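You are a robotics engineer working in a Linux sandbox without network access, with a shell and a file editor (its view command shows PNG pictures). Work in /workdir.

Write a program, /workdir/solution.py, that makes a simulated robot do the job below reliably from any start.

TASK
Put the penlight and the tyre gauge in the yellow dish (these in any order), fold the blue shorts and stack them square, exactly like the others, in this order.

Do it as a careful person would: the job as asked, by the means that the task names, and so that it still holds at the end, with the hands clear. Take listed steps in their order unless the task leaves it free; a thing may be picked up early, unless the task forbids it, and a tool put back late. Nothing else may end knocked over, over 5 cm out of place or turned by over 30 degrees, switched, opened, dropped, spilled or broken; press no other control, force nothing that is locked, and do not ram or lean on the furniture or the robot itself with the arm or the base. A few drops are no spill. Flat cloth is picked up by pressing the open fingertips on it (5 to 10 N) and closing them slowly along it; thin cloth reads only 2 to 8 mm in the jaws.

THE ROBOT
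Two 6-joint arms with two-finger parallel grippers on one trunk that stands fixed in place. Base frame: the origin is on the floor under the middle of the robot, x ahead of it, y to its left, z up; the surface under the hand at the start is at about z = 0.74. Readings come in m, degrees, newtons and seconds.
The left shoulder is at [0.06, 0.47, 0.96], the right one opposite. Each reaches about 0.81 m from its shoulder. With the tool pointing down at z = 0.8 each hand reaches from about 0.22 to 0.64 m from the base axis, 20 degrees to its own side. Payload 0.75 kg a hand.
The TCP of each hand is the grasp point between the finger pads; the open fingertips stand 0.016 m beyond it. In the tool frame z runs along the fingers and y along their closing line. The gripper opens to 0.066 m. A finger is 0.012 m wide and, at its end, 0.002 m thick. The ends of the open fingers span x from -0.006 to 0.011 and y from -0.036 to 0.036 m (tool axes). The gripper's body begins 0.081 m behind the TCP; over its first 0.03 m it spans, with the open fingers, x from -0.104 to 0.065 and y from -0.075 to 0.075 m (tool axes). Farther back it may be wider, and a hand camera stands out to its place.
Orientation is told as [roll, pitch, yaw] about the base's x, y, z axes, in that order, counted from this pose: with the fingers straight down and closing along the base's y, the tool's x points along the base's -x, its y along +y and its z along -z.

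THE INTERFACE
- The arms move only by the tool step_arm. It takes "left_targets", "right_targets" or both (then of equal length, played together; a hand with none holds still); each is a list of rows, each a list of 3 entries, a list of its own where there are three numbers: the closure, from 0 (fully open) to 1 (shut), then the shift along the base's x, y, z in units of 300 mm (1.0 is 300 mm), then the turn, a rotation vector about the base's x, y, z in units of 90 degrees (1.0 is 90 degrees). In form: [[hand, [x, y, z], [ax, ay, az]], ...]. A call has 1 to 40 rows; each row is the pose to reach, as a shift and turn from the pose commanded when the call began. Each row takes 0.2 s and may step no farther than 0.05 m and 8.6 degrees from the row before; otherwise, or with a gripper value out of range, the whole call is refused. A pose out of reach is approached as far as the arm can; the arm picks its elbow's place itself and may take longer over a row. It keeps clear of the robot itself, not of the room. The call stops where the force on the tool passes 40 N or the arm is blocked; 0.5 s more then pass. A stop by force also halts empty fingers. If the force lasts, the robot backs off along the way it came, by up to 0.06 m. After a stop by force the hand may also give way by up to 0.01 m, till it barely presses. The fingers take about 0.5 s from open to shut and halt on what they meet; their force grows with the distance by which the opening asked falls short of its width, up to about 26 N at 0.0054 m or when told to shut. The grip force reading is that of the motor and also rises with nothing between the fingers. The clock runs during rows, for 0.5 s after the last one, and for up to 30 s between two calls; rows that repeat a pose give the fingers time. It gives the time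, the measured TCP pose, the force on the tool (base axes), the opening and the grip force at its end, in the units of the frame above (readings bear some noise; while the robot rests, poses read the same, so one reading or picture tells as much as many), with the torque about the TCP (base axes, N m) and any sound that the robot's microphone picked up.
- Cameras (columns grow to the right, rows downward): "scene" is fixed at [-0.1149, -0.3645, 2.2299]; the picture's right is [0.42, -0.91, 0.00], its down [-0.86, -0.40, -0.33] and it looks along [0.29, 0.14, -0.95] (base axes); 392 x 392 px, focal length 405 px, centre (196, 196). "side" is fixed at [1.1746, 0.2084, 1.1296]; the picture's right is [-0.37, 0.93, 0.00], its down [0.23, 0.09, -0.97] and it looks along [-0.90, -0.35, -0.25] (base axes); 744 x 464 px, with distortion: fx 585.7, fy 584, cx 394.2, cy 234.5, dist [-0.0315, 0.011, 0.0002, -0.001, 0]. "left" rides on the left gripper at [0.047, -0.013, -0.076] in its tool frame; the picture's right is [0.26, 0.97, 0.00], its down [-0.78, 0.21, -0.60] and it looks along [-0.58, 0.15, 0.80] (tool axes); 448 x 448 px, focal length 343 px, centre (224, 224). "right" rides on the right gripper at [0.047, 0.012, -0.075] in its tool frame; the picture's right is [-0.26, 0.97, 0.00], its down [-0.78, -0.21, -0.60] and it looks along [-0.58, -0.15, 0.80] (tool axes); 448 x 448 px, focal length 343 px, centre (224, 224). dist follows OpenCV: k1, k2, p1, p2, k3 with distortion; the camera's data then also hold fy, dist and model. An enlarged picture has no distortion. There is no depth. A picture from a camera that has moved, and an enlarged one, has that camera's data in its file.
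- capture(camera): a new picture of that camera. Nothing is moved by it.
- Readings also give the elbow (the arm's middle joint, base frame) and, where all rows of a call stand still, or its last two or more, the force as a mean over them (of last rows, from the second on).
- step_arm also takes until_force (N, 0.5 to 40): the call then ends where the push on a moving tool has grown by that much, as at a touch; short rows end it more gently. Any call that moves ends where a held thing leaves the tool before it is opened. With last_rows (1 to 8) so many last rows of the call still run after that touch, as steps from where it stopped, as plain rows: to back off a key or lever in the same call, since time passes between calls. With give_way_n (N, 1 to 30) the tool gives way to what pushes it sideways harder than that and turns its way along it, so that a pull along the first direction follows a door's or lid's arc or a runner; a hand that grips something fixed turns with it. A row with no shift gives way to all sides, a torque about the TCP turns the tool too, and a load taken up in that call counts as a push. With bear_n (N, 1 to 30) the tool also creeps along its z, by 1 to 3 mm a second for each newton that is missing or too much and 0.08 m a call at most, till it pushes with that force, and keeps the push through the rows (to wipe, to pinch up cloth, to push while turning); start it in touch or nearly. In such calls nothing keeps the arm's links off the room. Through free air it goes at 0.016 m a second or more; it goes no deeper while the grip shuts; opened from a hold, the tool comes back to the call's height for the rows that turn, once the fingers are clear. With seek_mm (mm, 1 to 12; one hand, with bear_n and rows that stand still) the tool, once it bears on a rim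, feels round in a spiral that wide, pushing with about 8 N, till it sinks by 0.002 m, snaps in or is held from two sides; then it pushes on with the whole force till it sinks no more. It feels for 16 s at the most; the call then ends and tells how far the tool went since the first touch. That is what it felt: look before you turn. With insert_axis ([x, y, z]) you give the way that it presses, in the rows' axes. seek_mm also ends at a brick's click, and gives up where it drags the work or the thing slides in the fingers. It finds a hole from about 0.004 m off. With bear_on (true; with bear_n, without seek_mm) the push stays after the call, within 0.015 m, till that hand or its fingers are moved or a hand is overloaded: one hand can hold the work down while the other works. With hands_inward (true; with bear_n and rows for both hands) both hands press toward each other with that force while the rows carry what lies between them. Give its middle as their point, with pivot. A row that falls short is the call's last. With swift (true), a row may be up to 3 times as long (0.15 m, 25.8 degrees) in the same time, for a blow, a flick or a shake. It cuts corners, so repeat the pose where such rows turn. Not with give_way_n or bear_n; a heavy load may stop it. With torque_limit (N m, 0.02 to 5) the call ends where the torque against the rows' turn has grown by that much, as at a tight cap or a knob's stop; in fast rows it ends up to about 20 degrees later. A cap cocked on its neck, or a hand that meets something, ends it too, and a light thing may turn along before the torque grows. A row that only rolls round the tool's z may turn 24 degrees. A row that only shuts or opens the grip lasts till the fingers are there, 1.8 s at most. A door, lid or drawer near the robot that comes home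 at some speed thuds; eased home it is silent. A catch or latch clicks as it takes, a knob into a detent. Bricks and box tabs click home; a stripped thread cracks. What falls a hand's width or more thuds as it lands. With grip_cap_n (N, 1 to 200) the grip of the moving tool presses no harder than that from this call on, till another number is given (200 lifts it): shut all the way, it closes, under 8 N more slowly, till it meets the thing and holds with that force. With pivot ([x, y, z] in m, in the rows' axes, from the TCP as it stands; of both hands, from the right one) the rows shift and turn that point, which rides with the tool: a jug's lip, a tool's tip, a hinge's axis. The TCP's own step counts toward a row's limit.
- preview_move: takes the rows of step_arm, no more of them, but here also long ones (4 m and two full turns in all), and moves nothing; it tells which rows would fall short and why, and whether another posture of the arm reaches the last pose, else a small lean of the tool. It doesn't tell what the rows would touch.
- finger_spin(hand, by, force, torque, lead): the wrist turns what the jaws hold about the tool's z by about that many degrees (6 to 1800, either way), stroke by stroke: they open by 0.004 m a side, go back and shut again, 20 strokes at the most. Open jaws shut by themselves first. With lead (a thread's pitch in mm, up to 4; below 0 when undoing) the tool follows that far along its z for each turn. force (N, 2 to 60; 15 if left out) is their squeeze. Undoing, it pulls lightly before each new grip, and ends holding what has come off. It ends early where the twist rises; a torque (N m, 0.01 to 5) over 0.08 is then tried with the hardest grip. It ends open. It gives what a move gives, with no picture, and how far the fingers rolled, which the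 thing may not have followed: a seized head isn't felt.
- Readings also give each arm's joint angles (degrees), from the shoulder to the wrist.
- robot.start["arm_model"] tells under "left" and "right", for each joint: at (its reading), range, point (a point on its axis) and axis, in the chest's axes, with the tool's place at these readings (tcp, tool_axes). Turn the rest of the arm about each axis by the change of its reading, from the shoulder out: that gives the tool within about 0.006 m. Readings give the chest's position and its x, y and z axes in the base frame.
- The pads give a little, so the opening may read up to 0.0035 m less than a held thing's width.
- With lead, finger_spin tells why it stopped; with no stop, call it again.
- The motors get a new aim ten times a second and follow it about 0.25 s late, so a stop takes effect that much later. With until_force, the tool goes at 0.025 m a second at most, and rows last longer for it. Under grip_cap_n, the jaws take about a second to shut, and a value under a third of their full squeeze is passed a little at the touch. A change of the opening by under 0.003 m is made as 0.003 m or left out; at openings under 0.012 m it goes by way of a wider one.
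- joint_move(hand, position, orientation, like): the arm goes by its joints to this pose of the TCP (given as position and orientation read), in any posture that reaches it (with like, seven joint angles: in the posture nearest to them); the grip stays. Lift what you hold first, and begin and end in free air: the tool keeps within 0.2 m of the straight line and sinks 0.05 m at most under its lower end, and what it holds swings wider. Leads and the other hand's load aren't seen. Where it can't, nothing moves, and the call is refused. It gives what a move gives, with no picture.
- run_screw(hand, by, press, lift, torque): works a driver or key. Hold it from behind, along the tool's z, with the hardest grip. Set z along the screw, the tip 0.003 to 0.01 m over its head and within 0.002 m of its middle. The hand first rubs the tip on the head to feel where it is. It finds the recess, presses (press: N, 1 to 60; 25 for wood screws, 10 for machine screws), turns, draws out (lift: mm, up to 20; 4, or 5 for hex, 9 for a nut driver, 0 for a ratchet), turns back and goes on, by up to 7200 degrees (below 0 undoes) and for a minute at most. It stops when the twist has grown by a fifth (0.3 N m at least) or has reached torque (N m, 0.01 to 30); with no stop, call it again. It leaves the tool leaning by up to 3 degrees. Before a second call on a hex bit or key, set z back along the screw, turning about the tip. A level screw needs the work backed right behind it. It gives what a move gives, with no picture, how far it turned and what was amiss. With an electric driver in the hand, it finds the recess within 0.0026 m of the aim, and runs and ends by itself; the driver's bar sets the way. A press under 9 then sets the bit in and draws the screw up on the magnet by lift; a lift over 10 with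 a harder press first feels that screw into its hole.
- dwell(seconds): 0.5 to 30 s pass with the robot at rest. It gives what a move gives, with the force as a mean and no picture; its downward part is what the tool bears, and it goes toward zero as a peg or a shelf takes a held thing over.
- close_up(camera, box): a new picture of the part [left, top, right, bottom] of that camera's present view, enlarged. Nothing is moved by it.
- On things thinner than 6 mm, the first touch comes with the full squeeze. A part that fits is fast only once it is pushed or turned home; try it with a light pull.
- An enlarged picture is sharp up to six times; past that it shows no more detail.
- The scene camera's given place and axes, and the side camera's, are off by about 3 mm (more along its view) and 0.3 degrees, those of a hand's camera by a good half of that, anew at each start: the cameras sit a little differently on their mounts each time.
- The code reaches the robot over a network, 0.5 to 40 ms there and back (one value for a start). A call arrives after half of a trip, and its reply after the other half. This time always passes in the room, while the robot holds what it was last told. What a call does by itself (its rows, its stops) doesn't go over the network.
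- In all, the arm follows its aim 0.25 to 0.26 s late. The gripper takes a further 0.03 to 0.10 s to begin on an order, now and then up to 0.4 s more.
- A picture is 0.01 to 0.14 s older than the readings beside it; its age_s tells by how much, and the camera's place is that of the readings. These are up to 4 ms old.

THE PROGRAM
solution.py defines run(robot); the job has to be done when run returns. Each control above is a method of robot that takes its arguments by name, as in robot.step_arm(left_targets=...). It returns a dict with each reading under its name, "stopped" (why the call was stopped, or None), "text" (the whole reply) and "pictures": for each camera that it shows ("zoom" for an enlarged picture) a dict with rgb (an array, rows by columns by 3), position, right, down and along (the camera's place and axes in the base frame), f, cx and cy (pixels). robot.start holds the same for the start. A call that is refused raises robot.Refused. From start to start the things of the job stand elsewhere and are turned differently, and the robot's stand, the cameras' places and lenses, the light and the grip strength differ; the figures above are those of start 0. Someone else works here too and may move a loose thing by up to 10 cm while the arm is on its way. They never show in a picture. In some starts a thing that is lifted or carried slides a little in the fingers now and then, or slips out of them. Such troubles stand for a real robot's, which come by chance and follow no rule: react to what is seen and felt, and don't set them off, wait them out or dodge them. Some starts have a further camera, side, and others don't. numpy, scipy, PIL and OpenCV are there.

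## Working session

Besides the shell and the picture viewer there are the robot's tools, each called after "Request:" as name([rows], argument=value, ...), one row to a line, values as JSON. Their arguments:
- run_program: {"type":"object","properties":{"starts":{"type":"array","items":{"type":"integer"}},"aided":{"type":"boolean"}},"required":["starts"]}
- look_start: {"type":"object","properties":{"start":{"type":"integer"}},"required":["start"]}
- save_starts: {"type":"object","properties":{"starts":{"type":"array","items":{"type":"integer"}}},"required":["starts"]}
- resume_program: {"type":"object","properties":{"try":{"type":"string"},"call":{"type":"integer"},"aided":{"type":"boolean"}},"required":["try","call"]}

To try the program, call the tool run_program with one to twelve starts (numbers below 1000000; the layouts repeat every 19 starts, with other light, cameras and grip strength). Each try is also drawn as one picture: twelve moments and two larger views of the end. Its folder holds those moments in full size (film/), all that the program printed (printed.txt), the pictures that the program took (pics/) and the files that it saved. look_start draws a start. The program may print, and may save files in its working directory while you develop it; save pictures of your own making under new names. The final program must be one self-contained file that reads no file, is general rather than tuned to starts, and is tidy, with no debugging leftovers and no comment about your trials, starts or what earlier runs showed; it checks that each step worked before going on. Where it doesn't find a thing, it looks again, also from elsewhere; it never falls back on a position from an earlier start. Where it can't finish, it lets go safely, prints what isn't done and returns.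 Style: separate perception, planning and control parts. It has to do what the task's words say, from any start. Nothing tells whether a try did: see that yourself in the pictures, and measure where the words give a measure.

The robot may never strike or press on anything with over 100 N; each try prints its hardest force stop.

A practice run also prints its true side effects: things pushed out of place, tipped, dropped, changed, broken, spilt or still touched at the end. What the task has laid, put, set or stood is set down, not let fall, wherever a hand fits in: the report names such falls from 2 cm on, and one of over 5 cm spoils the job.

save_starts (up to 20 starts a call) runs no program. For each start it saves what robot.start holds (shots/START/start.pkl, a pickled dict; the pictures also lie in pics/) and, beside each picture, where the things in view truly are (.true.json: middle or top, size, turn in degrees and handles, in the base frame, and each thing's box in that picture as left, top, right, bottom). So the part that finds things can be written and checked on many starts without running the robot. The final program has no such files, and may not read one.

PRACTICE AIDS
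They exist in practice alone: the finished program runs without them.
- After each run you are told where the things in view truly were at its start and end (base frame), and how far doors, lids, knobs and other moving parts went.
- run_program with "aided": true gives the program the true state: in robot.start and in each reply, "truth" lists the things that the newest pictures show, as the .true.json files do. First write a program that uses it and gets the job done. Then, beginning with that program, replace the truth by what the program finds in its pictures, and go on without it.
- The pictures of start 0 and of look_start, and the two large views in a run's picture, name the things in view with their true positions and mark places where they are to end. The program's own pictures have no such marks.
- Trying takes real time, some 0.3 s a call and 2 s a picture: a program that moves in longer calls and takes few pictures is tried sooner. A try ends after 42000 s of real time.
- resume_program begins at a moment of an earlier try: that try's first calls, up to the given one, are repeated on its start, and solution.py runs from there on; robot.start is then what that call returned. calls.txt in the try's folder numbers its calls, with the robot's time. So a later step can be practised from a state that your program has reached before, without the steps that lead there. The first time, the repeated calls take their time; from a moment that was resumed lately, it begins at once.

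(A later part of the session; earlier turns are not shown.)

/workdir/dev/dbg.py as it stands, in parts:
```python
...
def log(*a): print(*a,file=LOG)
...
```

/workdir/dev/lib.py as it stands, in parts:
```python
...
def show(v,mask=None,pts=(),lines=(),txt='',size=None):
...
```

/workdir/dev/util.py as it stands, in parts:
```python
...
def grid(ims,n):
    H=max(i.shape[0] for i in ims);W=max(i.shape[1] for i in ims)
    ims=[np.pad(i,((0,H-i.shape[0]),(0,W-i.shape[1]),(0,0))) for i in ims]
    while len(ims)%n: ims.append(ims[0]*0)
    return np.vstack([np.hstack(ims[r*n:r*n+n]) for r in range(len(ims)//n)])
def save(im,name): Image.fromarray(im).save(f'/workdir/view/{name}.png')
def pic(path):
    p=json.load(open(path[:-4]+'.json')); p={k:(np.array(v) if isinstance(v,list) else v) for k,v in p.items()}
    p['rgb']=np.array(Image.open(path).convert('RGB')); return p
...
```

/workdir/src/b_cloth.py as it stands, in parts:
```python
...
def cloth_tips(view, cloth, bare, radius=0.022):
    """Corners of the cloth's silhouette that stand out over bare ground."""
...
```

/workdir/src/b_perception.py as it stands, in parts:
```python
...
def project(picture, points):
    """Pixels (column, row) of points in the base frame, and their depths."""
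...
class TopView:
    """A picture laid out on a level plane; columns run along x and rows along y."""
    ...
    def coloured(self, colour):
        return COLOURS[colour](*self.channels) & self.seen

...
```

Request:
run_program(starts=[38,39,40,41,42,43,45,46,47,51,54,56], aided=true)

```text
start 38: the program ran to its end; ended at 154 s after 131 calls; force stops 0; side effects: none; picture: runs/020_start38/film.png
truly, at the start (base frame, m): penlight middle [0.282, 0.1, 0.751], turned -90.0 degrees; yellow dish inside top [0.32, -0.67, 0.744], turned -90.0 degrees; tyre gauge middle [0.343, 0.278, 0.749], turned -22.0 degrees; blue shorts middle [0.521, 0.103, 0.777], its own corners (two of the hem, then the upper outer ends) [[0.509, 0.058, 0.745], [0.639, 0.064, 0.745], [0.64, 0.168, 0.75], [0.493, 0.197, 0.746]], the middle of its top edge [0.597, 0.122, 0.745], 18% lying open; grey laundry tray middle [0.542, 0.109, 0.762], turned -1.0 degrees
truly, at the end (base frame, m): penlight middle [0.299, -0.662, 0.755], turned 92.0 degrees; yellow dish inside top [0.32, -0.67, 0.744], turned -90.0 degrees; tyre gauge middle [0.333, -0.664, 0.753], turned 92.0 degrees; blue shorts middle [0.519, 0.311, 0.777], its own corners (two of the hem, then the upper outer ends) [[0.506, 0.266, 0.745], [0.637, 0.27, 0.745], [0.64, 0.374, 0.75], [0.493, 0.405, 0.746]], the middle of its top edge [0.595, 0.328, 0.745], 18% lying open; grey laundry tray middle [0.54, 0.316, 0.762], turned -2.0 degrees; yellow dish middle [0.32, -0.67, 0.752], turned -90.0 degrees
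ERR Setback('the shorts do not come out of the tray')

start 39: the program ran to its end; ended at 126 s after 119 calls; force stops 0; side effects: none; picture: runs/020_start39/film.png
truly, at the start (base frame, m): penlight middle [0.301, 0.319, 0.751], turned 115.0 degrees; yellow dish inside top [0.27, -0.32, 0.744], turned -90.0 degrees; tyre gauge middle [0.29, 0.574, 0.749], turned 156.0 degrees; blue shorts middle [0.513, 0.505, 0.777], its own corners (two of the hem, then the upper outer ends) [[0.5, 0.46, 0.745], [0.63, 0.462, 0.745], [0.635, 0.566, 0.75], [0.488, 0.6, 0.746]], the middle of its top edge [0.59, 0.521, 0.745], 18% lying open; grey laundry tray middle [0.534, 0.51, 0.762], turned -3.0 degrees; yellow dish middle [0.27, -0.32, 0.752], turned -90.0 degrees; folded blue shorts middle [0.534, -0.274, 0.764], turned -92.0 degrees; folded blue shorts middle [0.525, -0.272, 0.748], turned -95.0 degrees
truly, at the end (base frame, m): penlight middle [0.254, -0.31, 0.755], turned 79.0 degrees; yellow dish inside top [0.27, -0.32, 0.744], turned -90.0 degrees; tyre gauge middle [0.286, -0.315, 0.753], turned 83.0 degrees; blue shorts middle [0.513, 0.505, 0.777], its own corners (two of the hem, then the upper outer ends) [[0.5, 0.46, 0.745], [0.631, 0.462, 0.745], [0.635, 0.567, 0.75], [0.488, 0.6, 0.746]], the middle of its top edge [0.59, 0.521, 0.745], 18% lying open; grey laundry tray middle [0.534, 0.51, 0.762], turned -3.0 degrees
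ERR Setback('the shorts do not come out of the tray')

start 40: the program ran to its end; ended at 140 s after 119 calls; force stops 1, the hardest at 59 N; side effects: none; picture: runs/020_start40/film.png
truly, at the start (base frame, m): penlight middle [0.461, 0.478, 0.751], turned 80.0 degrees; yellow dish inside top [0.42, -0.37, 0.744], turned -90.0 degrees; tyre gauge middle [0.399, 0.481, 0.749], turned -108.0 degrees; blue shorts middle [0.644, 0.415, 0.777], its own corners (two of the hem, then the upper outer ends) [[0.632, 0.37, 0.745], [0.762, 0.375, 0.745], [0.764, 0.48, 0.75], [0.617, 0.51, 0.746]], the middle of its top edge [0.72, 0.434, 0.745], 18% lying open; grey laundry tray middle [0.665, 0.421, 0.762], turned -2.0 degrees; yellow dish middle [0.42, -0.37, 0.752], turned -90.0 degrees
truly, at the end (base frame, m): penlight middle [0.403, -0.373, 0.755], turned -92.0 degrees; yellow dish inside top [0.42, -0.37, 0.744], turned -90.0 degrees; tyre gauge middle [0.437, -0.356, 0.753], turned 87.0 degrees; blue shorts middle [0.644, 0.415, 0.777], its own corners (two of the hem, then the upper outer ends) [[0.632, 0.37, 0.745], [0.762, 0.375, 0.745], [0.764, 0.48, 0.75], [0.617, 0.51, 0.746]], the middle of its top edge [0.72, 0.434, 0.745], 18% lying open; grey laundry tray middle [0.665, 0.421, 0.762], turned -2.0 degrees
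ERR Setback('the shorts do not come out of the tray')

start 41: the program ran to its end; ended at 163 s after 146 calls; force stops 1, the hardest at 50 N; side effects: none; picture: runs/020_start41/film.png
truly, at the start (base frame, m): penlight middle [0.283, 0.304, 0.751], turned 177.0 degrees; yellow dish inside top [0.27, -0.52, 0.744], turned -90.0 degrees; tyre gauge middle [0.39, 0.041, 0.749], turned -26.0 degrees; blue shorts middle [0.49, 0.247, 0.777], its own corners (two of the hem, then the upper outer ends) [[0.488, 0.2, 0.745], [0.614, 0.232, 0.745], [0.594, 0.335, 0.75], [0.444, 0.333, 0.746]], the middle of its top edge [0.561, 0.28, 0.745], 18% lying open; grey laundry tray middle [0.509, 0.257, 0.762], turned 10.0 degrees
truly, at the end (base frame, m): penlight middle [0.255, -0.535, 0.755], turned -86.0 degrees; yellow dish inside top [0.271, -0.52, 0.744], turned -90.0 degrees; tyre gauge middle [0.287, -0.516, 0.753], turned 90.0 degrees; blue shorts middle [0.481, 0.416, 0.777], its own corners (two of the hem, then the upper outer ends) [[0.477, 0.369, 0.745], [0.605, 0.397, 0.745], [0.589, 0.5, 0.75], [0.439, 0.504, 0.746]], the middle of its top edge [0.553, 0.446, 0.745], 18% lying open; grey laundry tray middle [0.501, 0.425, 0.762], turned 8.0 degrees; yellow dish middle [0.271, -0.52, 0.752], turned -90.0 degrees
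ERR Setback('the shorts do not come out of the tray')

start 42: the program ran to its end; ended at 130 s after 120 calls; force stops 0; side effects: none; picture: runs/020_start42/film.png
truly, at the start (base frame, m): penlight middle [0.352, 0.516, 0.751], turned 118.0 degrees; yellow dish inside top [0.37, -0.42, 0.744], turned -90.0 degrees; tyre gauge middle [0.527, 0.224, 0.749], turned -26.0 degrees; blue shorts middle [0.59, 0.456, 0.777], its own corners (two of the hem, then the upper outer ends) [[0.587, 0.41, 0.745], [0.714, 0.441, 0.745], [0.694, 0.544, 0.75], [0.544, 0.543, 0.746]], the middle of its top edge [0.66, 0.49, 0.745], 18% lying open; grey laundry tray middle [0.609, 0.466, 0.762], turned 10.0 degrees
truly, at the end (base frame, m): penlight middle [0.349, -0.416, 0.755], turned 91.0 degrees; yellow dish inside top [0.37, -0.42, 0.744], turned -90.0 degrees; tyre gauge middle [0.383, -0.429, 0.753], turned -86.0 degrees; blue shorts middle [0.59, 0.456, 0.777], its own corners (two of the hem, then the upper outer ends) [[0.587, 0.41, 0.745], [0.715, 0.442, 0.745], [0.695, 0.545, 0.75], [0.544, 0.543, 0.746]], the middle of its top edge [0.661, 0.489, 0.745], 18% lying open; grey laundry tray middle [0.609, 0.466, 0.762], turned 10.0 degrees
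ERR Setback('the shorts do not come out of the tray')

start 43: the program ran to its end; ended at 130 s after 122 calls; force stops 1, the hardest at 56 N; side effects: none; picture: runs/020_start43/film.png
truly, at the start (base frame, m): penlight middle [0.288, 0.385, 0.751], turned 64.0 degrees; yellow dish inside top [0.27, -0.42, 0.744], turned -90.0 degrees; tyre gauge middle [0.374, 0.292, 0.749], turned 168.0 degrees; blue shorts middle [0.468, 0.465, 0.777], its own corners (two of the hem, then the upper outer ends) [[0.458, 0.42, 0.745], [0.588, 0.431, 0.745], [0.585, 0.535, 0.75], [0.437, 0.558, 0.746]], the middle of its top edge [0.543, 0.487, 0.745], 18% lying open; grey laundry tray middle [0.489, 0.472, 0.762], turned 1.0 degrees; folded blue shorts middle [0.504, -0.313, 0.764], turned -65.0 degrees; folded blue shorts middle [0.487, -0.301, 0.748], turned -68.0 degrees
truly, at the end (base frame, m): penlight middle [0.251, -0.427, 0.755], turned -93.0 degrees; yellow dish inside top [0.27, -0.42, 0.744], turned -90.0 degrees; tyre gauge middle [0.285, -0.41, 0.753], turned 85.0 degrees; blue shorts middle [0.468, 0.465, 0.777], its own corners (two of the hem, then the upper outer ends) [[0.458, 0.42, 0.745], [0.589, 0.431, 0.745], [0.585, 0.535, 0.75], [0.437, 0.558, 0.746]], the middle of its top edge [0.543, 0.487, 0.745], 18% lying open; grey laundry tray middle [0.489, 0.472, 0.762], turned 1.0 degrees; yellow dish middle [0.27, -0.42, 0.752], turned -90.0 degrees
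ERR Setback('the shorts do not come out of the tray')

start 45: the program ran to its end; ended at 153 s after 133 calls; force stops 0; side effects: none; picture: runs/020_start45/film.png
truly, at the start (base frame, m): penlight middle [0.384, 0.471, 0.751], turned -126.0 degrees; yellow dish inside top [0.37, -0.52, 0.744], turned -90.0 degrees; tyre gauge middle [0.381, 0.287, 0.749], turned 149.0 degrees; blue shorts middle [0.6, 0.296, 0.777], its own corners (two of the hem, then the upper outer ends) [[0.58, 0.254, 0.745], [0.709, 0.236, 0.745], [0.73, 0.338, 0.75], [0.59, 0.394, 0.746]], the middle of its top edge [0.678, 0.3, 0.745], 18% lying open; grey laundry tray middle [0.621, 0.298, 0.762], turned -12.0 degrees
truly, at the end (base frame, m): penlight middle [0.353, -0.526, 0.755], turned -86.0 degrees; yellow dish inside top [0.37, -0.52, 0.744], turned -90.0 degrees; tyre gauge middle [0.387, -0.523, 0.753], turned -90.0 degrees; blue shorts middle [0.594, 0.42, 0.777], its own corners (two of the hem, then the upper outer ends) [[0.573, 0.379, 0.745], [0.703, 0.357, 0.745], [0.725, 0.459, 0.75], [0.588, 0.519, 0.746]], the middle of its top edge [0.672, 0.421, 0.745], 18% lying open; grey laundry tray middle [0.615, 0.422, 0.762], turned -14.0 degrees; yellow dish middle [0.37, -0.52, 0.752], turned -90.0 degrees
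ERR Setback('the shorts do not come out of the tray')

start 46: the program ran to its end; ended at 157 s after 137 calls; force stops 0; side effects: none; picture: runs/020_start46/film.png
truly, at the start (base frame, m): penlight middle [0.439, 0.425, 0.751], turned 111.0 degrees; yellow dish inside top [0.42, -0.37, 0.744], turned -90.0 degrees; tyre gauge middle [0.399, 0.305, 0.749], turned 105.0 degrees; blue shorts middle [0.621, 0.473, 0.777], its own corners (two of the hem, then the upper outer ends) [[0.609, 0.428, 0.745], [0.74, 0.432, 0.745], [0.742, 0.537, 0.75], [0.594, 0.567, 0.746]], the middle of its top edge [0.697, 0.49, 0.745], 18% lying open; grey laundry tray middle [0.642, 0.478, 0.762], turned -2.0 degrees
truly, at the end (base frame, m): penlight middle [0.399, -0.359, 0.755], turned 86.0 degrees; yellow dish inside top [0.42, -0.37, 0.744], turned -90.0 degrees; tyre gauge middle [0.432, -0.358, 0.753], turned 88.0 degrees; blue shorts middle [0.628, 0.473, 0.777], its own corners (two of the hem, then the upper outer ends) [[0.617, 0.428, 0.745], [0.748, 0.434, 0.745], [0.749, 0.539, 0.75], [0.6, 0.567, 0.746]], the middle of its top edge [0.706, 0.491, 0.745], 18% lying open; grey laundry tray middle [0.649, 0.479, 0.762], turned -1.0 degrees
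ERR Setback('the shorts do not come out of the tray')

start 47: the program ran to its end; ended at 145 s after 135 calls; force stops 1, the hardest at 56 N; side effects: none; picture: runs/020_start47/film.png
truly, at the start (base frame, m): penlight middle [0.248, 0.442, 0.751], turned -69.0 degrees; yellow dish inside top [0.27, -0.42, 0.744], turned -90.0 degrees; tyre gauge middle [0.27, 0.209, 0.749], turned -80.0 degrees; blue shorts middle [0.475, 0.473, 0.777], its own corners (two of the hem, then the upper outer ends) [[0.458, 0.43, 0.745], [0.588, 0.419, 0.745], [0.603, 0.522, 0.75], [0.46, 0.57, 0.746]], the middle of its top edge [0.553, 0.482, 0.745], 18% lying open; grey laundry tray middle [0.497, 0.476, 0.762], turned -9.0 degrees; folded blue shorts middle [0.497, -0.328, 0.764], turned -109.0 degrees; folded blue shorts middle [0.5, -0.315, 0.748], turned -111.0 degrees
truly, at the end (base frame, m): penlight middle [0.252, -0.434, 0.755], turned -89.0 degrees; yellow dish inside top [0.27, -0.42, 0.744], turned -90.0 degrees; tyre gauge middle [0.285, -0.424, 0.753], turned -88.0 degrees; blue shorts middle [0.475, 0.473, 0.777], its own corners (two of the hem, then the upper outer ends) [[0.458, 0.43, 0.745], [0.59, 0.42, 0.745], [0.603, 0.524, 0.75], [0.46, 0.57, 0.746]], the middle of its top edge [0.554, 0.481, 0.745], 18% lying open; grey laundry tray middle [0.497, 0.476, 0.762], turned -9.0 degrees; yellow dish middle [0.27, -0.42, 0.752], turned -90.0 degrees
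ERR Setback('the shorts do not come out of the tray')

start 51: the program ran to its end; ended at 138 s after 123 calls; force stops 1, the hardest at 42 N; side effects: none; picture: runs/020_start51/film.png
truly, at the start (base frame, m): penlight middle [0.425, 0.517, 0.751], turned -106.0 degrees; yellow dish inside top [0.42, -0.37, 0.744], turned -90.0 degrees; tyre gauge middle [0.37, 0.393, 0.749], turned 66.0 degrees; blue shorts middle [0.624, 0.47, 0.777], its own corners (two of the hem, then the upper outer ends) [[0.609, 0.426, 0.745], [0.74, 0.422, 0.745], [0.748, 0.526, 0.75], [0.603, 0.566, 0.746]], the middle of its top edge [0.701, 0.483, 0.745], 18% lying open; yellow dish middle [0.42, -0.37, 0.752], turned -90.0 degrees; grey laundry tray middle [0.645, 0.475, 0.762], turned -6.0 degrees; folded blue shorts middle [0.681, -0.302, 0.764], turned -103.0 degrees
truly, at the end (base frame, m): penlight middle [0.393, -0.36, 0.755], turned 87.0 degrees; yellow dish inside top [0.419, -0.37, 0.744], turned -90.0 degrees; tyre gauge middle [0.427, -0.376, 0.753], turned -89.0 degrees; blue shorts middle [0.624, 0.47, 0.777], its own corners (two of the hem, then the upper outer ends) [[0.609, 0.426, 0.745], [0.74, 0.423, 0.745], [0.749, 0.527, 0.75], [0.603, 0.566, 0.746]], the middle of its top edge [0.702, 0.483, 0.745], 18% lying open; grey laundry tray middle [0.645, 0.475, 0.762], turned -6.0 degrees
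ERR Setback('the shorts do not come out of the tray')

start 54: the program ran to its end; ended at 160 s after 146 calls; force stops 0; side effects: none; picture: runs/020_start54/film.png
truly, at the start (base frame, m): penlight middle [0.319, 0.287, 0.751], turned 78.0 degrees; yellow dish inside top [0.32, -0.47, 0.744], turned -90.0 degrees; tyre gauge middle [0.319, 0.458, 0.749], turned 155.0 degrees; blue shorts middle [0.55, 0.32, 0.777], its own corners (two of the hem, then the upper outer ends) [[0.558, 0.274, 0.745], [0.674, 0.333, 0.745], [0.632, 0.429, 0.75], [0.486, 0.394, 0.746]], the middle of its top edge [0.612, 0.368, 0.745], 18% lying open; grey laundry tray middle [0.567, 0.334, 0.762], turned 23.0 degrees
truly, at the end (base frame, m): penlight middle [0.305, -0.459, 0.755], turned 92.0 degrees; yellow dish inside top [0.323, -0.469, 0.744], turned -91.0 degrees; tyre gauge middle [0.338, -0.458, 0.753], turned 94.0 degrees; blue shorts middle [0.543, 0.429, 0.777], its own corners (two of the hem, then the upper outer ends) [[0.55, 0.383, 0.745], [0.669, 0.445, 0.745], [0.625, 0.54, 0.75], [0.48, 0.505, 0.746]], the middle of its top edge [0.605, 0.478, 0.745], 18% lying open; grey laundry tray middle [0.559, 0.443, 0.762], turned 22.0 degrees; yellow dish middle [0.323, -0.469, 0.752], turned -91.0 degrees
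ERR Setback('the shorts do not come out of the tray')

start 56: the program ran to its end; ended at 309 s after 247 calls; force stops 3, the hardest at 54 N; side effects: shorts finds was pushed out of place; tyre gauge was let fall 3 cm into its place; picture: runs/020_start56/film.png
truly, at the start (base frame, m): penlight middle [0.245, 0.14, 0.751], turned 156.0 degrees; yellow dish inside top [0.27, -0.62, 0.744], turned -90.0 degrees; tyre gauge middle [0.244, 0.372, 0.749], turned 61.0 degrees; blue shorts middle [0.448, 0.265, 0.777], its own corners (two of the hem, then the upper outer ends) [[0.432, 0.221, 0.745], [0.563, 0.217, 0.745], [0.572, 0.321, 0.75], [0.427, 0.361, 0.746]], the middle of its top edge [0.525, 0.278, 0.745], 18% lying open; grey laundry tray middle [0.469, 0.269, 0.762], turned -6.0 degrees
truly, at the end (base frame, m): penlight middle [0.176, -0.029, 0.755], turned 91.0 degrees; tyre gauge middle [0.206, -0.049, 0.757], turned -77.0 degrees; blue shorts middle [0.448, 0.265, 0.777], its own corners (two of the hem, then the upper outer ends) [[0.432, 0.221, 0.745], [0.563, 0.217, 0.745], [0.572, 0.321, 0.75], [0.427, 0.361, 0.746]], the middle of its top edge [0.525, 0.278, 0.745], 18% lying open
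ERR Setback('the dish is not to be seen')
```

```bash
cd /workdir/runs && grep -A14 "STAGE corner" 020_start39/log.txt | cut -c1-200; for s in 40 41 43 47 51 56; do echo == $s; grep -B3 -A1 -i ">>.*\(stop\|force\)" 020_start$s/log.txt | cut -c1-190; done
```

```text
STAGE corner
#89 capture scene
#90 close_up scene
   = find_tray Box(F([0.539 0.512] -3.2) 0.294x0.224)
#91 close_up scene
#92 [100.0 rt121] hover<pinch_tip | l [0.496 0.589 0.816] e[-2  0  3] F[0 0 2] o0.0438 g0 y-3 t1
#93 capture left
   = tip_near None
#94 [100.7 rt139] release<pinch_tip | l [0.497 0.589 0.815] e[-1  1  2] F[0 1 2] o0.0438 g0 y-3 t1
#95 [101.6 rt160] withdraw<release | l [0.492 0.587 0.874] e[ -7  -1 -19] F[ 1  0 -2] o0.0438 g0 y-3 t2
#96 [104.8 rt179] park<look_at_tray | l [0.112 0.732 0.997] e[ 2  2 -3] F[1 3 1] o0.0438 g0 y45 t1
#97 capture scene cloth [[0.5, 0.46, 0.745], [0.631, 0.462, 0.745], [0.635, 0.566, 0.75], [0.488, 0.6, 0.746]] neck [0.59, 0.521, 0.745] open 0.18 top 0.858
#98 close_up scene
   = find_tray Box(F([0.539 0.512] -3.2) 0.294x0.224)
#99 close_up scene
--
    f=Folder(w); log('STAGE corner'); f.take_corner_from_tray(); span=f.spread_waistband(); log('SPAN',span)
                                      ~~~~~~~~~~~~~~~~~~~~~~~^^
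  File "solution.py", line 1110, in take_corner_from_tray
    raise Setback("the shorts do not come out of the tray")
<run_path>.Setback: the shorts do not come out of the tray

== 40
#53 [61.2 rt66] lower<pick_up | l [0.405 0.487 0.758] e[-1 -1  5] F[-1  0  3] o0.0532 g0 y72 t1
#54 [62.0 rt67] lower<pick_up | l [0.405 0.487 0.758] e[2 1 8] F[ 0  0 21] o0.0532 g1 y72 t1
#55 [62.7 rt67] shut<pick_up | l [0.395 0.49  0.758] e[-8  4  8] F[-1  0  1] o0.0339 g0 y73 t1
    >> stopped in row 1 (left hand): the force on the tool passed its limit at 59 N (the readings are from after the stop); the commanded
#56 [63.7 rt68] shut<pick_up | l [0.395 0.491 0.758] e[0 1 0] F[1 0 1] o0.0249 g31 y73 t2
== 41
#12 [10.3 rt12] lower<pick_up | l [0.291 0.31  0.789] e[-6  3  6] F[-3  0  1] o0.0522 g0 y-4 t1
#13 [11.4 rt13] lower<pick_up | l [0.292 0.31  0.757] e[-4  2  8] F[-5  3 18] o0.0524 g2 y-4 t0
#14 [12.7 rt14] shut<pick_up | l [0.293 0.318 0.756] e[-3 10  7] F[-2  0  9] o0.0352 g0 y-4 t0
    >> stopped in row 1 (left hand): the force on the tool passed its limit at 50 N (the readings are from after the stop); the commanded
#15 [13.8 rt15] shut<pick_up | l [0.293 0.319 0.756] e[0 1 0] F[-1  1  0] o0.0228 g26 y-4 t1
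== 43
#11 [10.3 rt12] lower<pick_up | l [0.283 0.376 0.789] e[ 1 -2  6] F[ 0 -1  2] o0.052 g0 y63 t7
#12 [11.4 rt13] lower<pick_up | l [0.284 0.38  0.756] e[ 0 -1  7] F[-3  3 26] o0.0527 g2 y63 t7
#13 [12.7 rt15] shut<pick_up | l [0.279 0.383 0.756] e[-4  2  7] F[0 1 6] o0.04 g3 y64 t8
    >> stopped in row 1 (left hand): the force on the tool passed its limit at 56 N (the readings are from after the stop); the commanded
#14 [14.0 rt16] shut<pick_up | l [0.279 0.383 0.756] e[-1  0  0] F[-2  1  5] o0.0229 g26 y64 t8
== 47
#12 [11.1 rt13] lower<pick_up | l [0.244 0.443 0.788] e[-4  0  4] F[-3  0  1] o0.0516 g0 y-69 t12
#13 [12.2 rt14] lower<pick_up | l [0.248 0.444 0.757] e[0 0 6] F[-3 -3 29] o0.0521 g2 y-69 t12
#14 [13.1 rt15] shut<pick_up | l [0.244 0.443 0.757] e[-4 -2  6] F[-3  0  4] o0.0462 g1 y-70 t12
    >> stopped in row 1 (left hand): the force on the tool passed its limit at 56 N (the readings are from after the stop); the commanded
#15 [14.6 rt17] shut<pick_up | l [0.245 0.443 0.757] e[0 1 0] F[-1  1  1] o0.0235 g25 y-70 t12
== 51
#54 [59.3 rt61] lower<pick_up | l [0.367 0.385 0.79 ] e[ 1 -5  6] F[0 0 1] o0.0507 g0 y66 t1
#55 [60.5 rt62] lower<pick_up | l [0.366 0.389 0.756] e[ 0 -2  7] F[ 0  0 12] o0.051 g1 y66 t1
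#56 [61.8 rt63] shut<pick_up | l [0.362 0.391 0.756] e[-3  0  6] F[-2  1 10] o0.0275 g4 y66 t1
    >> stopped in row 1 (left hand): the force on the tool passed its limit at 42 N (the readings are from after the stop); the commanded
#57 [62.7 rt64] shut<pick_up | l [0.362 0.391 0.756] e[0 0 0] F[ 0 -1  3] o0.0249 g26 y66 t1
== 56
   = find_thing tyre gauge Box(F([0.241 0.361] 66.0) 0.066x0.027)
#89 [98.2 rt105] lower<pick_up | l [0.243 0.365 0.788] e[ 1 -2 10] F[ 0 -1  3] o0.0511 g0 y61 t15
#90 [100.3 rt106] lower<pick_up | l [0.242 0.367 0.756] e[ 1  0 12] F[0 1 4] o0.0518 g0 y60 t16
    >> stopped in row 3 (left hand): the force on the tool passed its limit at 49 N (the readings are from after the stop); the commanded
#91 [101.8 rt108] shut<pick_up | l [0.241 0.367 0.757] e[-2  1  1] F[3 0 0] o0.0252 g31 y60 t16
--
#141 [168.8 rt176] lower<pick_up | r [ 0.254 -0.612  0.79 ] e[ 1 -1  9] F[ 1 -1  2] o0.0518 g0 y-104 t4
#142 [170.4 rt178] lower<pick_up | r [ 0.261 -0.618  0.78 ] e[ 9 -7 34] F[0 0 6] o0.0522 g1 y-104 t5
    >> right hand OOR: row 3 (row 3: the arm would meet the robot's body; short by 0.008 m and 0.0 degrees)
    >> stopped in row 3 (right hand): the force on the tool passed its limit at 54 N (the readings are from after the stop); the commande
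#143 [171.3 rt179] let_go<pick_up | r [ 0.259 -0.616  0.78 ] e[-2  2  0] F[ 0  0 -1] o0.0602 g0 y-104 t5
--
   = find_thing tyre gauge Box(F([ 0.262 -0.617] 75.4) 0.071x0.020)
#166 [200.0 rt206] lower<pick_up | r [ 0.263 -0.617  0.789] e[ 3 -1  6] F[1 0 1] o0.0522 g0 y-103 t0
#167 [201.6 rt208] lower<pick_up | r [ 0.27  -0.623  0.781] e[11 -8 32] F[0 0 7] o0.0522 g1 y-103 t3
    >> stopped in row 3 (right hand): the force on the tool passed its limit at 48 N (the readings are from after the stop); the commande
#168 [202.4 rt209] let_go<pick_up | r [ 0.27  -0.622  0.781] e[-1  1  0] F[ 1 -1 -1] o0.0602 g0 y-103 t3
```

```bash
cd /workdir/runs && sed -n '/^#9[2-9] /,/^#175 /p' 020_start56/log.txt | grep -v "close_up\|capture\|park<" | cut -c1-170 | head -90; ls 020_start39/pics | tail -20 | tr '\n' ' '
```

```text
#92 [102.9 rt109] pick_up<put_in_dish | l [0.237 0.369 0.805] e[-6  3 -1] F[-1 -1 -4] o0.0252 g31 y61 t16
#93 [107.6 rt115] set_down<put_in_dish | l [ 0.272 -0.015  0.799] e[ 2  5 -2] F[-3  6  0] o0.0252 g31 y-89 t1
#94 [108.4 rt116] lower<set_down | l [ 0.27  -0.02   0.794] e[ 1  6 -2] F[-3  6  1] o0.0252 g31 y-90 t1
#95 [109.5 rt117] lower<set_down | l [ 0.27  -0.023  0.765] e[1 3 5] F[0 0 4] o0.0252 g31 y-90 t1
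#96 [110.2 rt118] lower<set_down | l [ 0.27  -0.024  0.763] e[ 1 -1  9] F[ 0 -3 10] o0.0248 g30 y-90 t1
#97 [111.1 rt119] let_go<set_down | l [ 0.27  -0.022  0.759] e[1 0 4] F[ 1 -2  8] o0.05 g0 y-90 t1
#98 [112.0 rt119] withdraw<let_go | l [ 0.267 -0.014  0.819] e[ -2   9 -26] F[-2  1 -2] o0.05 g0 y-90 t4
   = find_thing tyre gauge Box(F([ 0.278 -0.02 ] 87.7) 0.071x0.031)
   = find_thing dish Box(F([ 0.304 -0.614] -90.0) 0.150x0.066)
   = find_thing penlight Box(F([ 0.298 -0.631] 58.0) 0.037x0.020)
#103 [122.8 rt128] hover<pick_up | r [ 0.278 -0.051  0.82 ] e[ 1 -6  4] F[ 0 -3  0] o0.0522 g0 y87 t3
   = find_thing tyre gauge Box(F([ 0.278 -0.018] 83.4) 0.069x0.027)
#105 [123.5 rt130] lower<pick_up | r [ 0.276 -0.018  0.788] e[-2 -6  2] F[-2 -5  1] o0.0522 g0 y88 t2
#106 [124.2 rt130] lower<pick_up | r [ 0.276 -0.016  0.788] e[-3 -4  0] F[-3 -5  0] o0.0522 g0 y88 t2
#107 [125.0 rt131] lower<pick_up | r [ 0.278 -0.017  0.789] e[-4 -3 -1] F[-2 -3  0] o0.0522 g0 y87 t2
#108 [126.1 rt132] lower<pick_up | r [ 0.28  -0.014  0.761] e[-2  1  5] F[0 1 2] o0.0522 g0 y87 t2
#109 [126.8 rt132] lower<pick_up | r [ 0.28  -0.015  0.758] e[-1  4  8] F[ 0  3 13] o0.0518 g0 y88 t2
#110 [128.6 rt134] shut<pick_up | r [ 0.283 -0.016  0.758] e[3 2 8] F[ 4  4 10] o0.0248 g31 y87 t1
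#111 [129.7 rt135] pick_up<put_in_dish | r [ 0.277 -0.027  0.781] e[ -4  -9 -20] F[ 1  2 -2] o0.0248 g31 y88 t4
#112 [135.5 rt141] lay_in<put_in_dish | r [ 0.316 -0.609  0.804] e[-5  5  3] F[-3  3  0] o0.0248 g31 y-90 t2
   = refind_dish F([ 0.271 -0.608] -105.0)
#114 [137.3 rt144] lay_in<put_in_dish | r [ 0.285 -0.609  0.801] e[-3  3  0] F[ 3 -2 -2] o0.0248 g32 y-105 t0
   = refind_dish F([ 0.265 -0.614] -96.0)
#116 [138.1 rt146] lower<lay_in | r [ 0.284 -0.611  0.801] e[-2  4  2] F[ 3 -2 -2] o0.0248 g31 y-105 t1
#117 [139.2 rt147] lower<lay_in | r [ 0.29  -0.616  0.78 ] e[ 4 -1 17] F[-7  4 34] o0.0252 g31 y-105 t3
#118 [140.1 rt148] let_go<lay_in | r [ 0.285 -0.613  0.77 ] e[-1  2  7] F[1 0 2] o0.0333 g0 y-105 t1
#119 [141.0 rt149] withdraw<let_go | r [ 0.28  -0.609  0.849] e[-6  5 -4] F[ 0  1 -2] o0.0329 g0 y-105 t1
   = find_thing tyre gauge None
   = find_thing tyre gauge None
   = find_thing tyre gauge None
   = find_thing tyre gauge None
   = find_thing tyre gauge None
   = find_thing tyre gauge None
   = find_thing tyre gauge None
#128 [147.7 rt157] search_by_hand<look_for | l [0.223 0.216 1.098] e[ 3  4 -2] F[-1  3 -2] o0.05 g0 y0 t10
   = find_thing tyre gauge None
#131 [155.6 rt164] search_by_hand<look_for | r [ 0.218 -0.186  1.101] e[-2  1  1] F[-1 -4 -4] o0.0329 g0 y-0 t10
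   = find_thing tyre gauge None
#134 [162.5 rt169] search_by_hand<look_for | r [ 0.22  -0.587  1.1  ] e[0 1 0] F[ 0  0 -3] o0.0329 g0 y-1 t12
   = find_thing tyre gauge Box(F([ 0.261 -0.616] 76.0) 0.067x0.022)
   = find_thing dish Box(F([ 0.305 -0.615] -90.0) 0.152x0.068)
   = find_thing penlight Box(F([ 0.29  -0.626] -90.0) 0.040x0.026)
#139 [168.1 rt175] hover<pick_up | r [ 0.268 -0.594  0.826] e[ 1 -1  9] F[1 0 1] o0.0518 g0 y-104 t4
   = find_thing tyre gauge Box(F([ 0.254 -0.612] 75.1) 0.071x0.020)
#141 [168.8 rt176] lower<pick_up | r [ 0.254 -0.612  0.79 ] e[ 1 -1  9] F[ 1 -1  2] o0.0518 g0 y-104 t4
#142 [170.4 rt178] lower<pick_up | r [ 0.261 -0.618  0.78 ] e[ 9 -7 34] F[0 0 6] o0.0522 g1 y-104 t5
    >> right hand OOR: row 3 (row 3: the arm would meet the robot's body; short by 0.008 m and 0.0 degrees)
    >> stopped in row 3 (right hand): the force on the tool passed its limit at 54 N (the readings are from after the stop); the commande
#143 [171.3 rt179] let_go<pick_up | r [ 0.259 -0.616  0.78 ] e[-2  2  0] F[ 0  0 -1] o0.0602 g0 y-104 t5
#144 [172.3 rt180] withdraw<let_go | r [ 0.252 -0.615  0.865] e[-3  5 -4] F[-1  0 -2] o0.0602 g0 y-104 t5
   = find_thing tyre gauge None
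   = find_thing tyre gauge None
   = find_thing tyre gauge None
   = find_thing tyre gauge None
   = find_thing tyre gauge None
   = find_thing tyre gauge None
   = find_thing tyre gauge None
#153 [178.9 rt187] search_by_hand<look_for | l [0.221 0.213 1.099] e[ 1  1 -2] F[-2  3 -2] o0.05 g0 y1 t10
   = find_thing tyre gauge None
#156 [186.8 rt194] search_by_hand<look_for | r [ 0.22 -0.19  1.1 ] e[ 0 -2  0] F[-2 -4 -3] o0.0602 g0 y-0 t10
   = find_thing tyre gauge None
#159 [193.7 rt199] search_by_hand<look_for | r [ 0.222 -0.592  1.097] e[ 2 -4 -3] F[ 0  0 -2] o0.0602 g0 y-0 t12
   = find_thing tyre gauge Box(F([ 0.27  -0.623] 76.5) 0.068x0.022)
   = find_thing dish Box(F([ 0.31 -0.62] -90.0) 0.152x0.076)
   = find_thing penlight Box(F([ 0.3   -0.623] -83.3) 0.056x0.028)
#164 [199.3 rt205] hover<pick_up | r [ 0.279 -0.6    0.823] e[ 2 -2  7] F[ 1 -2  1] o0.0522 g0 y-103 t0
   = find_thing tyre gauge Box(F([ 0.262 -0.617] 75.4) 0.071x0.020)
#166 [200.0 rt206] lower<pick_up | r [ 0.263 -0.617  0.789] e[ 3 -1  6] F[1 0 1] o0.0522 g0 y-103 t0
#167 [201.6 rt208] lower<pick_up | r [ 0.27  -0.623  0.781] e[11 -8 32] F[0 0 7] o0.0522 g1 y-103 t3
    >> stopped in row 3 (right hand): the force on the tool passed its limit at 48 N (the readings are from after the stop); the commande
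#168 [202.4 rt209] let_go<pick_up | r [ 0.27  -0.622  0.781] e[-1  1  0] F[ 1 -1 -1] o0.0602 g0 y-103 t3
#169 [203.3 rt210] withdraw<let_go | r [ 0.263 -0.618  0.866] e[-4  3 -5] F[-1  1 -2] o0.0602 g0 y-103 t2
   = find_thing tyre gauge None
   = find_thing tyre gauge None
   = find_thing tyre gauge None
   = find_thing tyre gauge None
115_zoom.json 115_zoom.png 117_left.json 117_left.png 122_scene.json 122_scene.png 123_zoom.json 123_zoom.png 124_zoom.json 124_zoom.png 126_left.json 126_left.png 131_scene.json 131_scene.png 132_zoom.json 132_zoom.png 133_zoom.json 133_zoom.png 135_left.json 135_left.png 
```

```bash
cd /workdir && cat > /tmp/t.py <<'E'
exec(open('/workdir/dev/lib.py').read())
ims=[]
for s in (39,40,42,54):
    fs=sorted(glob.glob(f'/workdir/runs/020_start{s}/pics/*_left.png'))[-4]
    p=pic(fs); ims.append(cv2.resize(p['rgb'],(300,300)))
    c=np.array(re.findall(r'hover<pinch_tip \| l \[([^\]]*)\]',open(f'/workdir/runs/020_start{s}/log.txt').read())[0].split(),float)
    v=TopView(p,c[:2]+(-0.01,0.02),0.07,0.752,0.001); cl=v.coloured('blue'); t=cloth_tips(v,cl,v.seen&~v.coloured('black'),0.016)
    ims.append(show(v,cl,[x.point for x in t],txt=str([round(float(x.sharpness),2) for x in t]),size=300))
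save(grid(ims,4),'a')
E
python3 /tmp/t.py
```

```text
(no output)
```

View /workdir/view/a.png

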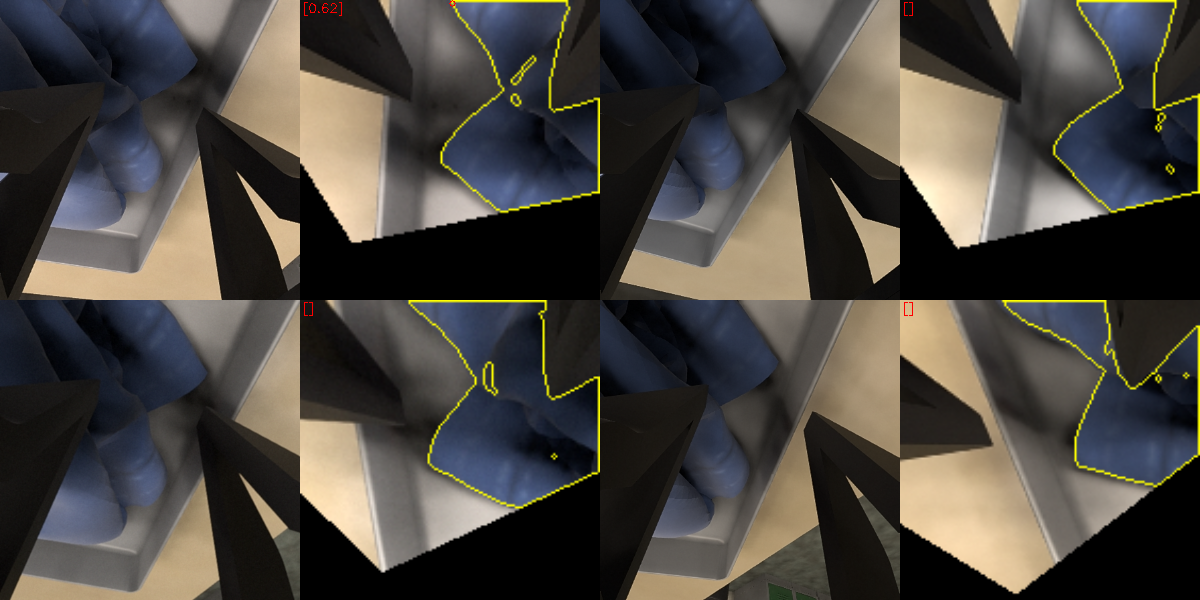

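```bash
cd /workdir && cat > /tmp/t.py <<'E'
exec(open('/workdir/dev/lib.py').read())
import collections
S=collections.defaultdict(list)
for f in glob.glob('/workdir/runs/020*/log.txt'):
    for m in re.finditer(r'find_thing (.*?) Box\(.*\) ([\d.]+)x([\d.]+)\)',open(f).read()): S[m[1]].append((float(m[2]),float(m[3])))
for k,v in S.items(): print(k,len(v),np.percentile(v,[0,2,10,50,90,100],axis=0).T)
print(open('/workdir/runs/020_start39/pics/117_left.json').read())
# finger silhouettes
ims=[]
CAM={'left':(np.array([0.047,-0.013,-0.076]),np.array([[0.26,0.97,0],[-0.78,0.21,-0.60],[-0.58,0.15,0.80]])),'right':(np.array([0.047,0.012,-0.075]),np.array([[-0.26,0.97,0],[-0.78,-0.21,-0.60],[-0.58,-0.15,0.80]]))}
W=[(x,y,z) for z,xs,ys in((0.017,(-0.008,0.012),(-0.002,0.004)),(-0.055,(-0.028,0.028),(-0.002,0.028))) for x in xs for y in ys]
for f,h,o in [('/workdir/shots/0/pics/000_left.png','left',.066),('/workdir/shots/5/pics/000_right.png','right',.066),(sorted(glob.glob('/workdir/runs/020_start39/pics/*_left.png'))[0],'left',.052),(sorted(glob.glob('/workdir/runs/020_start54/pics/*_right.png'))[2],'right',.023)]:
    p=pic(f); im=np.ascontiguousarray(np.clip(p['rgb']*1.4,0,255).astype(np.uint8)); c,R=CAM[h]
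    q={'position':c,'right':R[0],'down':R[1],'along':R[2],'f':p['f'],'cx':p['cx'],'cy':p['cy']}
    for s in (1,-1):
        px,d=project(q,(np.array(W)+(0,o/2,0))*(1,s,1)); cv2.polylines(im,[cv2.convexHull(px.astype(np.int32))],True,(255,0,0),1)
    ims.append(cv2.resize(im,(330,330)))
save(grid(ims,4),'a')
E
python3 /tmp/t.py
```

```text
penlight 109 [[0.034 0.037 0.064 0.066 0.069 0.077]
 [0.02  0.022 0.025 0.026 0.028 0.029]]
dish 82 [[0.148 0.148 0.15  0.15  0.152 0.155]
 [0.05  0.053 0.076 0.1   0.102 0.102]]
tyre gauge 109 [[0.064 0.066 0.066 0.069 0.072 0.075]
 [0.02  0.02  0.026 0.03  0.03  0.032]]
{"position": [0.4495, 0.5798, 0.8909], "right": [-0.1975, 0.9802, -0.0073], "down": [0.7821, 0.162, 0.6017], "along": [0.591, 0.1132, -0.7987], "f": 343.3, "cx": 224.0, "cy": 224.0, "age_s": 0.035}
```

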